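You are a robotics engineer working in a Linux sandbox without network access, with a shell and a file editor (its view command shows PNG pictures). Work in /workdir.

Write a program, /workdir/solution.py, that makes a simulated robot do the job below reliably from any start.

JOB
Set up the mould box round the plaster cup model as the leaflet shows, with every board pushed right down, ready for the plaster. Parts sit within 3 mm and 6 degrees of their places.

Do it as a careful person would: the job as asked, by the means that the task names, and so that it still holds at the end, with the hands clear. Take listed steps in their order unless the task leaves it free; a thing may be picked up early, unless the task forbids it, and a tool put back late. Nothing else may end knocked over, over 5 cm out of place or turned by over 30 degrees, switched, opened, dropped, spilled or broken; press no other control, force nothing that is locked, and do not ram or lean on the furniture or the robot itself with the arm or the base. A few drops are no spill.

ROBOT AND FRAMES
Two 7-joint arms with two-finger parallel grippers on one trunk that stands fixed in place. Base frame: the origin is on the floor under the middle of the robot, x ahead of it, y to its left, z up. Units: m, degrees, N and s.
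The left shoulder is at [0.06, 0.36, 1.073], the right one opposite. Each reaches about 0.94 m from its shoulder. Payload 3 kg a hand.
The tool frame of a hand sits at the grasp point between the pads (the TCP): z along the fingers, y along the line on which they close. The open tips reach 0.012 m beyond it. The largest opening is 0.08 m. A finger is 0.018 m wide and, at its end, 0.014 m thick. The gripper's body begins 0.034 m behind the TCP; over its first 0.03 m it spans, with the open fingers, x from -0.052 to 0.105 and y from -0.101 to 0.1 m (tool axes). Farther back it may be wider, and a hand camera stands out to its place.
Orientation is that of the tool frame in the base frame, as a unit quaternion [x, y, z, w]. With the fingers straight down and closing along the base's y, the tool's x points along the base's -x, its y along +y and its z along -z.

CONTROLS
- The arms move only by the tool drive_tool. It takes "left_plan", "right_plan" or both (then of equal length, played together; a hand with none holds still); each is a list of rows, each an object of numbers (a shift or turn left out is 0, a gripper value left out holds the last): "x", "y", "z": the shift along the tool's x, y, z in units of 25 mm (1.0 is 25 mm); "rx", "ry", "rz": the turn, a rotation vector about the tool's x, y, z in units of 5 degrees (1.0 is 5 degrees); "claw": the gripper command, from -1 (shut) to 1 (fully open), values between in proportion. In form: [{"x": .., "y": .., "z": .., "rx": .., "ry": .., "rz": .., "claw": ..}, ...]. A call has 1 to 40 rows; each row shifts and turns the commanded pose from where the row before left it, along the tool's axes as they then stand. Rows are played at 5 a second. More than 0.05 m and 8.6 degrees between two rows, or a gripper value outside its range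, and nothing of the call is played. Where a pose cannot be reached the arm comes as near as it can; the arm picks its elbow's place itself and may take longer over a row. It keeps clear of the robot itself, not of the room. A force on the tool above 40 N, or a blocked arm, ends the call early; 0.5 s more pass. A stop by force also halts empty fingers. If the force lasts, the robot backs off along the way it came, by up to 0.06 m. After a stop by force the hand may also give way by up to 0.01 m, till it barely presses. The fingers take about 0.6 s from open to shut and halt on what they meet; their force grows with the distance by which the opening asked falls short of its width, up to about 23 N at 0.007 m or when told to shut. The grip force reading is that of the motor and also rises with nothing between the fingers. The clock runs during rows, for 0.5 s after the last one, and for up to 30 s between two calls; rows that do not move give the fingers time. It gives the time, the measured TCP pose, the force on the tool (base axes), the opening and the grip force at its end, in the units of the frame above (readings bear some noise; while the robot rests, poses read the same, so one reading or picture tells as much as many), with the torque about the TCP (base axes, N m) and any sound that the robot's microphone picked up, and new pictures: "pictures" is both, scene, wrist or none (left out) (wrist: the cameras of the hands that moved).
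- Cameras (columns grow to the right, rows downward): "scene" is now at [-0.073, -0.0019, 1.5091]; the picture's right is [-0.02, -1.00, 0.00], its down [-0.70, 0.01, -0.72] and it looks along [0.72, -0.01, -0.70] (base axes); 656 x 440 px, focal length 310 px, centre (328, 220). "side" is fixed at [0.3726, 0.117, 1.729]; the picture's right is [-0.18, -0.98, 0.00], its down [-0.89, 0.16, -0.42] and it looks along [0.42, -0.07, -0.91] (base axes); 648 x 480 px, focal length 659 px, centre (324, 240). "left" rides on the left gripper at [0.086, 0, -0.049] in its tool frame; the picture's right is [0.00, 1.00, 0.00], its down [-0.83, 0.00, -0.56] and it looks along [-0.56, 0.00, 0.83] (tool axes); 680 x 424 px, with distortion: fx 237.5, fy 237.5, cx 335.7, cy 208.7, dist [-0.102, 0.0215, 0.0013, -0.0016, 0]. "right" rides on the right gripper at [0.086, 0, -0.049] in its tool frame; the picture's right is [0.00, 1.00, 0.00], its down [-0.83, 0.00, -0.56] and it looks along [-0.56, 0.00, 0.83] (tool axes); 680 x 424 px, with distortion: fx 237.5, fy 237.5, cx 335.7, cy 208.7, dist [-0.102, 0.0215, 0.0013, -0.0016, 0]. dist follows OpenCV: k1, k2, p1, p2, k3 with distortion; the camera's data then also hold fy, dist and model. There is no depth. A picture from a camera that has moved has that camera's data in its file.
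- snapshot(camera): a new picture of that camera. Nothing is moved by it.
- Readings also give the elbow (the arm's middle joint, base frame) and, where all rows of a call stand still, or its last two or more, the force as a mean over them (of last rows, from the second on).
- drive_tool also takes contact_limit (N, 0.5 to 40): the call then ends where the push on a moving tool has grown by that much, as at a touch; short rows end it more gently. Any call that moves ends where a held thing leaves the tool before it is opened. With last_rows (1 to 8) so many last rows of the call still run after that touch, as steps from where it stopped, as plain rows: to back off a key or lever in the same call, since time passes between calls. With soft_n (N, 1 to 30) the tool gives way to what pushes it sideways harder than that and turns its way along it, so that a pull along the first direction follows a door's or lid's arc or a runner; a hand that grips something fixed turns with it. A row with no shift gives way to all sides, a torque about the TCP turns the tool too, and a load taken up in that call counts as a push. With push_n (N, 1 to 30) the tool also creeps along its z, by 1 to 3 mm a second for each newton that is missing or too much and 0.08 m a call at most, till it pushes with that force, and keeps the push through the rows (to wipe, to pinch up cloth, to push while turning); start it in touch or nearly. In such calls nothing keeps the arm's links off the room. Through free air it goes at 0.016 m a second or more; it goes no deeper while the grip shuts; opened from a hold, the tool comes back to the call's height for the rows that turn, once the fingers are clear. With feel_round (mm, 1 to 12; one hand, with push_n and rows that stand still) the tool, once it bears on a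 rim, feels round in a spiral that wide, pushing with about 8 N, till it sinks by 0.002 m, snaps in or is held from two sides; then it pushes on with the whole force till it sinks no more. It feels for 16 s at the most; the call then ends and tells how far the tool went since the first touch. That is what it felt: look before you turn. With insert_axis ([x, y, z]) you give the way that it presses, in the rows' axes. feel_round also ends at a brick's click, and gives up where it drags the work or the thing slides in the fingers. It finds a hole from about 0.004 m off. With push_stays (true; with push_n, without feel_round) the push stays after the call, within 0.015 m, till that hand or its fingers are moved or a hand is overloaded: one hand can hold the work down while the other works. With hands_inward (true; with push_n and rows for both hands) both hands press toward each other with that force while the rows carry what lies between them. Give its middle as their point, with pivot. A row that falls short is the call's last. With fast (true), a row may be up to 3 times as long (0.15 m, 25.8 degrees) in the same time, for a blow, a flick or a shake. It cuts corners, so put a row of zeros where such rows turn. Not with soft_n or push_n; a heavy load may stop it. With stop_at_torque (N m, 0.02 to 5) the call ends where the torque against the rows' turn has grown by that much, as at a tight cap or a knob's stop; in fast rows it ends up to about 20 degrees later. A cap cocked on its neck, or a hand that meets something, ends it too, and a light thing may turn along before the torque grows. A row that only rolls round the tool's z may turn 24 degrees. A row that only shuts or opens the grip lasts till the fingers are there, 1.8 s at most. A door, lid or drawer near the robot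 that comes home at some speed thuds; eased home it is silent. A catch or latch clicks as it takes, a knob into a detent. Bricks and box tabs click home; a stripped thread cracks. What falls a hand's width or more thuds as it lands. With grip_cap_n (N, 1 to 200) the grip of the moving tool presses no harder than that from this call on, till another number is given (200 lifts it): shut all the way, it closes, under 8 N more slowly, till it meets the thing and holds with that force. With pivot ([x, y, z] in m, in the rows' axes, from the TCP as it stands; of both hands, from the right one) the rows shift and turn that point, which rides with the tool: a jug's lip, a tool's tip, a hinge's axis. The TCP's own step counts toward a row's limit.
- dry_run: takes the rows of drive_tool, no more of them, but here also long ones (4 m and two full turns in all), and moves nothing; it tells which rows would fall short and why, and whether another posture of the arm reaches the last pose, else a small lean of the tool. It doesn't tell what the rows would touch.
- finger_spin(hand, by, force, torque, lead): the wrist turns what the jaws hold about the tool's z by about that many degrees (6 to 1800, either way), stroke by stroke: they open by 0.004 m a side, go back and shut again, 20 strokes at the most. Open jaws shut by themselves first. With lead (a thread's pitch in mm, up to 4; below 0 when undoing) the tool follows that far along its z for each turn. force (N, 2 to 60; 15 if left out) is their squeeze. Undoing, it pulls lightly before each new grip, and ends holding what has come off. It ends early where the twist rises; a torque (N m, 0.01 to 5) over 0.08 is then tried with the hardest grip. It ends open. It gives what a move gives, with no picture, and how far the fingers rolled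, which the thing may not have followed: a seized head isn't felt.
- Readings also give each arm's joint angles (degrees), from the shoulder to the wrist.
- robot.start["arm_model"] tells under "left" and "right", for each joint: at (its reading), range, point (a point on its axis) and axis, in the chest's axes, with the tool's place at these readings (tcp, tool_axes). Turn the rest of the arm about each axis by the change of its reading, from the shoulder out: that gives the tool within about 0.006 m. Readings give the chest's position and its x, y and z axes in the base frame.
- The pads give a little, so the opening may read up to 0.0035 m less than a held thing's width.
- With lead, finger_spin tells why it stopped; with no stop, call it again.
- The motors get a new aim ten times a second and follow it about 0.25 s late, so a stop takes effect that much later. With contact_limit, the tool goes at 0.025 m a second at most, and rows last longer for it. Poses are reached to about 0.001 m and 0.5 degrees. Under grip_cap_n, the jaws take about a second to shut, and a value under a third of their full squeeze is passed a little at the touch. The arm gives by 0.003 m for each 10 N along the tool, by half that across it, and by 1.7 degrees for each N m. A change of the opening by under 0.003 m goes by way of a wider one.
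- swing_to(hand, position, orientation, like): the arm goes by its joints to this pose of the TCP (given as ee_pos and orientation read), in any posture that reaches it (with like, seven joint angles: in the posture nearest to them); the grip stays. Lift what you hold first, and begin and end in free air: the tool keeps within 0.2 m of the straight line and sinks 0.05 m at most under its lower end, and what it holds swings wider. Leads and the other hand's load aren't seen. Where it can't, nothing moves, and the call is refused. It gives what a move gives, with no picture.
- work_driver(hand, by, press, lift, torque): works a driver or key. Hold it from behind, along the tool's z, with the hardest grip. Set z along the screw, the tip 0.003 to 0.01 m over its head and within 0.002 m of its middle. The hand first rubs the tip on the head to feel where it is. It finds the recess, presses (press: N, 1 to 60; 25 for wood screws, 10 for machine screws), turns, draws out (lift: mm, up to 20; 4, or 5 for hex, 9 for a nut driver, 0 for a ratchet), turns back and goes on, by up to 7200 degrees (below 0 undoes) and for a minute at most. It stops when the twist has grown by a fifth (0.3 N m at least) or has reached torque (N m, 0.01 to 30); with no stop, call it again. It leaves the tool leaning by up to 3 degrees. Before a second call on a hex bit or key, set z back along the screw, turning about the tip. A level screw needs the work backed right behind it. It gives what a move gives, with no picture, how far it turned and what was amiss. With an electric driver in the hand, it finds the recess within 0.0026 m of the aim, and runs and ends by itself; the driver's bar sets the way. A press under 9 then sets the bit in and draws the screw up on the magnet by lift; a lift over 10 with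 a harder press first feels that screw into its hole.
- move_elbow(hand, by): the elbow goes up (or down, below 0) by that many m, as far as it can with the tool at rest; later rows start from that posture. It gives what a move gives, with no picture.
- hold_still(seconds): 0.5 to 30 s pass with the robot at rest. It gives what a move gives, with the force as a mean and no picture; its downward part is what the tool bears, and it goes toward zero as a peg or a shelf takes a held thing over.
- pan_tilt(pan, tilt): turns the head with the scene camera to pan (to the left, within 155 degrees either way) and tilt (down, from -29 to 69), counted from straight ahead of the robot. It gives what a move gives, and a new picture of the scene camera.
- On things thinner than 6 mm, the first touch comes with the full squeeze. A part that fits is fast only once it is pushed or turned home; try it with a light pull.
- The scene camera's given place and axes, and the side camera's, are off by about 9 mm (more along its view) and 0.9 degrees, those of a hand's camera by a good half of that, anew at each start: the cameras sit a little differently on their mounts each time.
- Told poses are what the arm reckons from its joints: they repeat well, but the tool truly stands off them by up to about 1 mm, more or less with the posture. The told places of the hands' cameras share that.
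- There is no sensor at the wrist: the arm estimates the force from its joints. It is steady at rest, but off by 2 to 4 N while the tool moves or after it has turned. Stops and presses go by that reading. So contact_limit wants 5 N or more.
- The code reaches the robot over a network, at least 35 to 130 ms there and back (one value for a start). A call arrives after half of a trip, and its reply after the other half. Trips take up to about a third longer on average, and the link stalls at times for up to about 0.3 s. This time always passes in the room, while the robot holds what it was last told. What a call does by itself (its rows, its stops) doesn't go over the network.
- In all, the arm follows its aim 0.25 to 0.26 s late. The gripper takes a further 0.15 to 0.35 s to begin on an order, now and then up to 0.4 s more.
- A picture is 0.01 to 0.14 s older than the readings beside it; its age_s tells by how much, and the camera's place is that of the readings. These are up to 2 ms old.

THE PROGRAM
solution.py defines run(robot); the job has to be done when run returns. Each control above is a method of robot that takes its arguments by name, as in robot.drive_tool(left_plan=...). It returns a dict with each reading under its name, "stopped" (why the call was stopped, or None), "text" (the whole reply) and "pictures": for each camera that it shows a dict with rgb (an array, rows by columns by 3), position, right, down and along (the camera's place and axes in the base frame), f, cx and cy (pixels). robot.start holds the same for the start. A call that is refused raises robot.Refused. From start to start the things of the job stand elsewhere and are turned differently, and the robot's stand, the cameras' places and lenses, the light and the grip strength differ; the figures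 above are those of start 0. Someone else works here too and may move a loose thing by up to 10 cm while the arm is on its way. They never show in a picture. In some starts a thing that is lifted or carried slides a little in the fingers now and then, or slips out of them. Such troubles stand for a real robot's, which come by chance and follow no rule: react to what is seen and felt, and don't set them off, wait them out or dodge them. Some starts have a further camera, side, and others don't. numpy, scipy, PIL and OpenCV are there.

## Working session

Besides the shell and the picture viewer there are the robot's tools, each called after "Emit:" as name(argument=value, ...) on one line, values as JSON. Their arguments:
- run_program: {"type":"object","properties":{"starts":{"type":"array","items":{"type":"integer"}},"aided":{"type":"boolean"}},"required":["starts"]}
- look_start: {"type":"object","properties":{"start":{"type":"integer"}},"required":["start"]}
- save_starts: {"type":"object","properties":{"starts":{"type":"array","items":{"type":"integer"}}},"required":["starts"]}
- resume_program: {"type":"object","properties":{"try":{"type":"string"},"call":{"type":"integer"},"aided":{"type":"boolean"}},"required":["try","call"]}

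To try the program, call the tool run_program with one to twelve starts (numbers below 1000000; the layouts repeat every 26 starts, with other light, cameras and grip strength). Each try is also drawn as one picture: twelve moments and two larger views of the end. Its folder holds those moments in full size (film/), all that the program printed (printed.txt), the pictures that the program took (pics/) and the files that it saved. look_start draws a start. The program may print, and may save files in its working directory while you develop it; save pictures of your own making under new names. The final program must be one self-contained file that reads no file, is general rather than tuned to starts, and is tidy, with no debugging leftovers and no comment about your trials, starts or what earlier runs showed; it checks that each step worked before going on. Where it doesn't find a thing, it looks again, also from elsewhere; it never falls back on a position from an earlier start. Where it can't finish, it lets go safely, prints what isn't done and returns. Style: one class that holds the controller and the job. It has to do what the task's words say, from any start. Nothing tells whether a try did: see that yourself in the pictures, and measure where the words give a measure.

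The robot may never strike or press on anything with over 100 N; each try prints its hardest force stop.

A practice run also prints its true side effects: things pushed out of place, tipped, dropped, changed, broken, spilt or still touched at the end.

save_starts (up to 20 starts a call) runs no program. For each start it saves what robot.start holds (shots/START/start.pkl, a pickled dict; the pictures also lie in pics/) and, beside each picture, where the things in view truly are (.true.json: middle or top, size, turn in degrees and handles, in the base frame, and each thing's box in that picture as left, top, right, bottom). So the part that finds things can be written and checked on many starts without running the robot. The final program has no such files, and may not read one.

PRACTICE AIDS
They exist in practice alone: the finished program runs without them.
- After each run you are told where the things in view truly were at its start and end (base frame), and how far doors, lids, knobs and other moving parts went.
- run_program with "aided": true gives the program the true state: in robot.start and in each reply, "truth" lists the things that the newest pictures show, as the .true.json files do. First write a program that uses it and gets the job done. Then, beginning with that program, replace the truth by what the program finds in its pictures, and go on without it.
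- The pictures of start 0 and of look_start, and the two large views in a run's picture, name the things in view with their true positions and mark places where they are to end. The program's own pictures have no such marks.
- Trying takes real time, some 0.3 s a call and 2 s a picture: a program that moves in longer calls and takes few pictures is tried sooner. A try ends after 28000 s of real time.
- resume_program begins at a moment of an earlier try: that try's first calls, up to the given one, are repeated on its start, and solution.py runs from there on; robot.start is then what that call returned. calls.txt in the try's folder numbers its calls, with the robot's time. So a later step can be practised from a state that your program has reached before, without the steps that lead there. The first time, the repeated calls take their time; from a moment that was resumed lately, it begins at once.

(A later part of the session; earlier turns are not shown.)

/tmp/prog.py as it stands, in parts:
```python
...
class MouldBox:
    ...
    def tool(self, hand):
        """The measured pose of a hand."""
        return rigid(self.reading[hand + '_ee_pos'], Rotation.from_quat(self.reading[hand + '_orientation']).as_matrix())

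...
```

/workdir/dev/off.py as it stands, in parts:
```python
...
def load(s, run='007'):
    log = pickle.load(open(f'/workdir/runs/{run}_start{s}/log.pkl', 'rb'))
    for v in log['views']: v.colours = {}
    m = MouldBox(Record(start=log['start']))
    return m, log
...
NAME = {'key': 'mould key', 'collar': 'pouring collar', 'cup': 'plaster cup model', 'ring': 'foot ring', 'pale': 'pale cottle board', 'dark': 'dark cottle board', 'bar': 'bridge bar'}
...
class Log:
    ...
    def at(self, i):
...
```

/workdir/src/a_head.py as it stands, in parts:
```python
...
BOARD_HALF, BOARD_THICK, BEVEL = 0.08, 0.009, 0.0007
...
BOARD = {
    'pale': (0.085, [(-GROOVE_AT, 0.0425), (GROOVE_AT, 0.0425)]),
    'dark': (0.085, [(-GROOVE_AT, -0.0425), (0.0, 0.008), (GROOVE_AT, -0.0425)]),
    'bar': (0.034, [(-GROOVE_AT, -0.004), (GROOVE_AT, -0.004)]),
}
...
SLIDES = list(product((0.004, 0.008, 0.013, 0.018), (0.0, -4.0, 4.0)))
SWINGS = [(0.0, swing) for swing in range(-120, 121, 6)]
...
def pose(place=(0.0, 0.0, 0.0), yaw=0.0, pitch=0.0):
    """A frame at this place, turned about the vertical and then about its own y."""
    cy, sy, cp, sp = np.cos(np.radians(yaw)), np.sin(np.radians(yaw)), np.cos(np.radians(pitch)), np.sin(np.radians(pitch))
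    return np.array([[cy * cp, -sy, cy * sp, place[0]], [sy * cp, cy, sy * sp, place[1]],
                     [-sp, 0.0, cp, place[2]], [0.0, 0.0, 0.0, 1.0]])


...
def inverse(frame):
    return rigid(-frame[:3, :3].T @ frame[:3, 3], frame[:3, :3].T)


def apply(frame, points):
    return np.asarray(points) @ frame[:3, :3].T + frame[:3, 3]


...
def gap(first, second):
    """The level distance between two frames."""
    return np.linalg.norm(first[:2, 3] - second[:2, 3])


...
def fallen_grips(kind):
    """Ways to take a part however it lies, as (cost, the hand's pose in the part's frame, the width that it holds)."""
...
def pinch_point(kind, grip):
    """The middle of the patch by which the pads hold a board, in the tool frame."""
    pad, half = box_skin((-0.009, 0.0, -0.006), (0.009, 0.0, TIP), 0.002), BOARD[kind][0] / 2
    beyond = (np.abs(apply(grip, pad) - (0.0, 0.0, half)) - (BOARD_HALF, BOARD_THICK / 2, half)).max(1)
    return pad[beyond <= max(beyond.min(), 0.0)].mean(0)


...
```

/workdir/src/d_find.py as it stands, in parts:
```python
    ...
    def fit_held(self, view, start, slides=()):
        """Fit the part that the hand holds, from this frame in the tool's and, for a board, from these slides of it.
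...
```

```bash
cd /workdir/dev; cat > t56.py <<'EOF'
from off import *
def test(run,s,i,grip=None,kind='dark',pre=0):
    L=Log(run,s); m,v=L.at(i)
    if grip is not None: m.load=Record(kind=kind,hand=v.camera,grip=grip); m.loose=[p for p in m.loose if gap(p.frame,v.tool)>.1]
    before=inverse(m.load.grip); piv=pose(pinch_point(m.load.kind,m.load.grip)); before=piv@pose(pitch=pre)@inverse(piv)@before
    T=min((t for t in L.log[i]['truth'] if m.load.kind in t['name']),key=lambda t:np.linalg.norm(t['centre']-v.tool[:3,3]))
    fits=[]; f0=m.fit
    def rec(*a,**k): fits.append(f0(*a,**k)); return fits[-1]
    m.fit=rec; m.fit_held(v,before,SLIDES+SWINGS)
    err=lambda f:1000*np.linalg.norm(apply(f.frame,(0,0,BOARD[m.load.kind][0]/2))-T['centre'])
    out=[]
    for name,c in (('A',lambda f:f.ends*f.share),('B',lambda f:f.share*f.count),('C',lambda f:f.share**2*f.count*f.ends),('D',lambda f:f.share**3*f.ends),('E',lambda f:f.share**4*f.count)):
        b=max(fits,key=c); out.append('%s %.1f (%.2f)'%(name,err(b),b.share))
    print(run,s,i,pre,'best %.1f'%min(map(err,fits)),out,flush=True)
for i in (8,17,18):
    for pre in (0,-20,33): test(17,145,i,pre=pre)
G=lambda kind:[g for g in fallen_grips(kind) if g[2]>.02]
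for i,kind,k in ((6,'pale',7),(14,'pale',8),(22,'dark',14)):
    for pre in (0,-20,33): test(16,142,i,G(kind)[k][1],kind,pre)
for run,s,i in ((13,149,97),(13,149,162),(13,147,78),(10,118,96),(10,121,113),(10,123,121),(10,126,87)):
    for pre in (0,-15): test(run,s,i,pre=pre)
EOF
python t56.py
```

```text
17 145 8 0 best 0.6 ['A 0.6 (0.92)', 'B 0.6 (0.92)', 'C 0.6 (0.92)', 'D 0.6 (0.92)', 'E 0.6 (0.92)']
17 145 8 -20 best 0.6 ['A 0.7 (0.92)', 'B 0.7 (0.92)', 'C 0.7 (0.92)', 'D 0.7 (0.92)', 'E 0.7 (0.92)']
17 145 8 33 best 7.6 ['A 7.6 (0.50)', 'B 7.6 (0.50)', 'C 7.6 (0.50)', 'D 7.6 (0.50)', 'E 7.6 (0.50)']
17 145 17 0 best 0.9 ['A 0.9 (0.91)', 'B 0.9 (0.91)', 'C 0.9 (0.91)', 'D 0.9 (0.91)', 'E 0.9 (0.91)']
17 145 17 -20 best 0.9 ['A 0.9 (0.90)', 'B 0.9 (0.90)', 'C 0.9 (0.90)', 'D 0.9 (0.90)', 'E 0.9 (0.90)']
17 145 17 33 best 0.9 ['A 31.7 (0.82)', 'B 0.9 (0.90)', 'C 0.9 (0.90)', 'D 0.9 (0.90)', 'E 0.9 (0.90)']
17 145 18 0 best 0.3 ['A 5.7 (0.78)', 'B 0.3 (0.80)', 'C 0.3 (0.80)', 'D 5.7 (0.78)', 'E 0.3 (0.80)']
17 145 18 -20 best 0.3 ['A 4.9 (0.82)', 'B 0.3 (0.80)', 'C 4.9 (0.82)', 'D 4.9 (0.82)', 'E 4.9 (0.82)']
17 145 18 33 best 0.3 ['A 4.9 (0.82)', 'B 0.3 (0.80)', 'C 4.9 (0.82)', 'D 4.9 (0.82)', 'E 4.9 (0.82)']
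16 142 6 0 best 0.6 ['A 1.4 (0.82)', 'B 1.4 (0.82)', 'C 1.4 (0.82)', 'D 1.4 (0.82)', 'E 1.4 (0.82)']
16 142 6 -20 best 0.5 ['A 1.3 (0.81)', 'B 1.3 (0.81)', 'C 1.3 (0.81)', 'D 1.3 (0.81)', 'E 1.3 (0.81)']
16 142 6 33 best 0.8 ['A 2.8 (0.77)', 'B 1.3 (0.78)', 'C 1.3 (0.78)', 'D 1.3 (0.78)', 'E 1.3 (0.78)']
16 142 14 0 best 0.7 ['A 0.7 (0.89)', 'B 0.7 (0.89)', 'C 0.7 (0.89)', 'D 0.7 (0.89)', 'E 0.7 (0.89)']
16 142 14 -20 best 0.6 ['A 0.7 (0.90)', 'B 0.7 (0.90)', 'C 0.7 (0.90)', 'D 0.7 (0.90)', 'E 0.7 (0.90)']
16 142 14 33 best 0.7 ['A 0.7 (0.89)', 'B 0.7 (0.89)', 'C 0.7 (0.89)', 'D 0.7 (0.89)', 'E 0.7 (0.89)']
16 142 22 0 best 1.2 ['A 1.2 (0.94)', 'B 1.2 (0.94)', 'C 1.2 (0.94)', 'D 1.2 (0.94)', 'E 1.2 (0.94)']
16 142 22 -20 best 1.2 ['A 1.2 (0.94)', 'B 1.2 (0.94)', 'C 1.2 (0.94)', 'D 1.2 (0.94)', 'E 1.2 (0.94)']
16 142 22 33 best 1.2 ['A 1.2 (0.94)', 'B 1.2 (0.94)', 'C 1.2 (0.94)', 'D 1.2 (0.94)', 'E 1.2 (0.94)']
13 149 97 0 best 0.5 ['A 32.3 (0.62)', 'B 5.3 (0.84)', 'C 5.3 (0.84)', 'D 5.3 (0.84)', 'E 5.3 (0.84)']
13 149 97 -15 best 0.5 ['A 38.0 (0.66)', 'B 0.5 (0.71)', 'C 0.5 (0.71)', 'D 40.3 (0.71)', 'E 0.5 (0.71)']
13 149 162 0 best 2.6 ['A 4.0 (1.00)', 'B 4.1 (1.00)', 'C 4.0 (1.00)', 'D 4.0 (1.00)', 'E 4.1 (1.00)']
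13 149 162 -15 best 2.3 ['A 4.3 (1.00)', 'B 4.3 (1.00)', 'C 4.3 (1.00)', 'D 4.3 (1.00)', 'E 4.3 (1.00)']
13 147 78 0 best 0.7 ['A 1.6 (0.94)', 'B 1.5 (0.94)', 'C 1.6 (0.94)', 'D 1.6 (0.94)', 'E 1.6 (0.94)']
13 147 78 -15 best 0.5 ['A 0.5 (0.92)', 'B 0.5 (0.92)', 'C 0.5 (0.92)', 'D 0.5 (0.92)', 'E 0.5 (0.92)']
10 118 96 0 best 0.6 ['A 1.8 (1.00)', 'B 1.4 (1.00)', 'C 1.8 (1.00)', 'D 1.8 (1.00)', 'E 1.4 (1.00)']
10 118 96 -15 best 0.3 ['A 1.2 (1.00)', 'B 1.6 (1.00)', 'C 1.6 (1.00)', 'D 1.2 (1.00)', 'E 1.6 (1.00)']
10 121 113 0 best 0.5 ['A 53.5 (0.78)', 'B 0.5 (0.82)', 'C 0.5 (0.82)', 'D 53.5 (0.78)', 'E 0.5 (0.82)']
10 121 113 -15 best 1.2 ['A 51.9 (0.60)', 'B 1.2 (0.62)', 'C 1.2 (0.62)', 'D 51.9 (0.60)', 'E 1.2 (0.62)']
10 123 121 0 best 1.4 ['A 1.4 (1.00)', 'B 1.4 (1.00)', 'C 1.4 (1.00)', 'D 1.4 (1.00)', 'E 1.4 (1.00)']
10 123 121 -15 best 1.5 ['A 1.5 (0.93)', 'B 1.5 (0.93)', 'C 1.5 (0.93)', 'D 1.5 (0.93)', 'E 1.5 (0.93)']
10 126 87 0 best 0.5 ['A 0.5 (0.89)', 'B 0.5 (0.89)', 'C 0.5 (0.89)', 'D 0.5 (0.89)', 'E 0.5 (0.89)']
10 126 87 -15 best 2.8 ['A 5.4 (0.62)', 'B 6.0 (0.65)', 'C 6.0 (0.65)', 'D 2.8 (0.66)', 'E 6.0 (0.65)']
```

```bash
cd /workdir/dev; cat > t57.py <<'EOF'
from off import *
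rows=pickle.load(open('/tmp/slip.pkl','rb')); Ls={}; out=[]
for r in rows:
    if r[8]>0.68: continue
    run,s,i=r[:3]
    if (run,s) not in Ls: Ls={(run,s):Log(run,s)}
    L=Ls[run,s]; m,v=L.at(i); load=m.load
    T=min((t for t in L.log[i]['truth'] if NAME[load.kind]==t['name']),key=lambda t:np.linalg.norm(t['centre']-v.tool[:3,3]))
    fits=[]; f0=m.fit
    def rec(*a,**k): fits.append(f0(*a,**k)); return fits[-1]
    m.fit=rec; m.fit_held(v,load.mark,SLIDES)
    err=lambda f:1000*np.linalg.norm(apply(f.frame,(0,0,BOARD[m.load.kind][0]/2))-T['centre'])
    points=[(side*BOARD_HALF,0,0) for side in(-1,1)]
    slip=lambda f:1000*min(np.abs(apply(b@inverse(v.tool)@f.frame,points)-points)[:,::2].max() for b in (inverse(load.mark),load.grip))
    o=[]
    for c in (lambda f:f.ends*f.share*(1.1 if f is fits[0] else 1),lambda f:f.share*f.count*(1.08 if f is fits[0] else 1)):
        b=max(fits,key=c); o+=[err(b),slip(b)]
    out.append([r[5],r[6]]+o)
    if max(o[1],o[3])>2.7 or r[5]>2.5: print(run,s,i,load.kind,'true %.1f tall %.0f | A err %.1f slip %.1f | B err %.1f slip %.1f'%tuple(out[-1]),flush=True)
print(len(out),np.mean(out,0))
EOF
python t57.py
```

```text
10 116 70 pale true 3.1 tall 1 | A err 0.3 slip 3.4 | B err 0.3 slip 3.4
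10 116 90 dark true 4.7 tall 1 | A err 0.9 slip 5.3 | B err 0.9 slip 5.3
10 121 94 pale true 14.4 tall 1 | A err 0.2 slip 15.6 | B err 0.2 slip 15.6
10 121 113 pale true 6.2 tall 29 | A err 11.9 slip 14.9 | B err 11.9 slip 14.9
10 123 121 bar true 4.3 tall 11 | A err 1.6 slip 11.4 | B err 1.6 slip 11.4
10 124 90 dark true 6.0 tall 3 | A err 1.0 slip 7.7 | B err 1.0 slip 7.7
10 125 120 dark true 1.5 tall 5 | A err 1.1 slip 2.9 | B err 1.1 slip 2.9
10 126 87 dark true 5.7 tall 5 | A err 0.5 slip 8.3 | B err 0.5 slip 8.3
10 126 91 dark true 5.6 tall 5 | A err 0.7 slip 7.5 | B err 0.7 slip 7.5
10 126 110 dark true 4.5 tall 3 | A err 1.0 slip 6.1 | B err 0.9 slip 5.9
13 141 147 dark true 0.2 tall 0 | A err 1.4 slip 2.1 | B err 5.5 slip 6.2
13 141 148 dark true 0.7 tall 0 | A err 1.3 slip 2.2 | B err 4.8 slip 5.4
67 [1.5231 2.0299 1.0608 2.0223 1.17   2.1281]
```

```bash
cd /workdir/dev; sed -i 's/lambda f:f.share\*f.count\*(1.08 if f is fits\[0\] else 1)/lambda f:f.share**2*f.count*f.ends*(1.3 if f is fits[0] else 1)/' t57.py; python t57.py
```

```text
10 116 70 pale true 3.1 tall 1 | A err 0.3 slip 3.4 | B err 0.3 slip 3.4
10 116 90 dark true 4.7 tall 1 | A err 0.9 slip 5.3 | B err 0.9 slip 5.3
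10 121 94 pale true 14.4 tall 1 | A err 0.2 slip 15.6 | B err 0.2 slip 15.6
10 121 113 pale true 6.2 tall 29 | A err 11.9 slip 14.9 | B err 11.9 slip 14.9
10 123 121 bar true 4.3 tall 11 | A err 1.6 slip 11.4 | B err 1.6 slip 11.4
10 124 90 dark true 6.0 tall 3 | A err 1.0 slip 7.7 | B err 1.0 slip 7.7
10 125 120 dark true 1.5 tall 5 | A err 1.1 slip 2.9 | B err 1.1 slip 2.9
10 126 87 dark true 5.7 tall 5 | A err 0.5 slip 8.3 | B err 0.5 slip 8.3
10 126 91 dark true 5.6 tall 5 | A err 0.7 slip 7.5 | B err 0.5 slip 7.6
10 126 110 dark true 4.5 tall 3 | A err 1.0 slip 6.1 | B err 0.8 slip 6.5
67 [1.5231 2.0299 1.0608 2.0223 1.0558 2.0252]
```

```bash
cd /workdir && wc -l src/*.py && ls dev
```

```text
   435 src/a_head.py
   171 src/b_motion.py
   264 src/c_vision.py
   380 src/d_find.py
   225 src/e_plan.py
   333 src/f_job.py
   127 src/g_rescue.py
    79 src/h_run.py
  2014 total
a.py
ba0.py
base.py
cal.pkl
drop_add.py
drop_tail.py
e1.py
e2.py
e3.py
e4.py
e5.py
e6.py
ex1.py
ex2.py
ex3.py
ex4.py
final_tail.py
mkcal.py
mkresume.py
mkset.py
mont.py
nt.sh
off.py
pushes.py
sim.py
sub.py
survey1.py
t1.py
t10.py
t11.py
t12.py
t13.py
t14.py
t15.py
t16.py
t17.py
t18.py
t19.py
t2.py
t20.py
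t21.py
t22.py
t23.py
t24.py
t25.py
t26.py
t27.py
t28.py
t29.py
t3.py
t30.py
t31.py
t4.py
t40.py
t41.py
t42.py
t43.py
t44.py
t45.py
t46.py
t47.py
t48.py
t5.py
t50.py
t51.py
t52.py
t53.py
t54.py
t55.py
t56.py
t57.py
t6.py
t7.py
t8.py
t9.py
tail.py
vis0.py
vw.py
```

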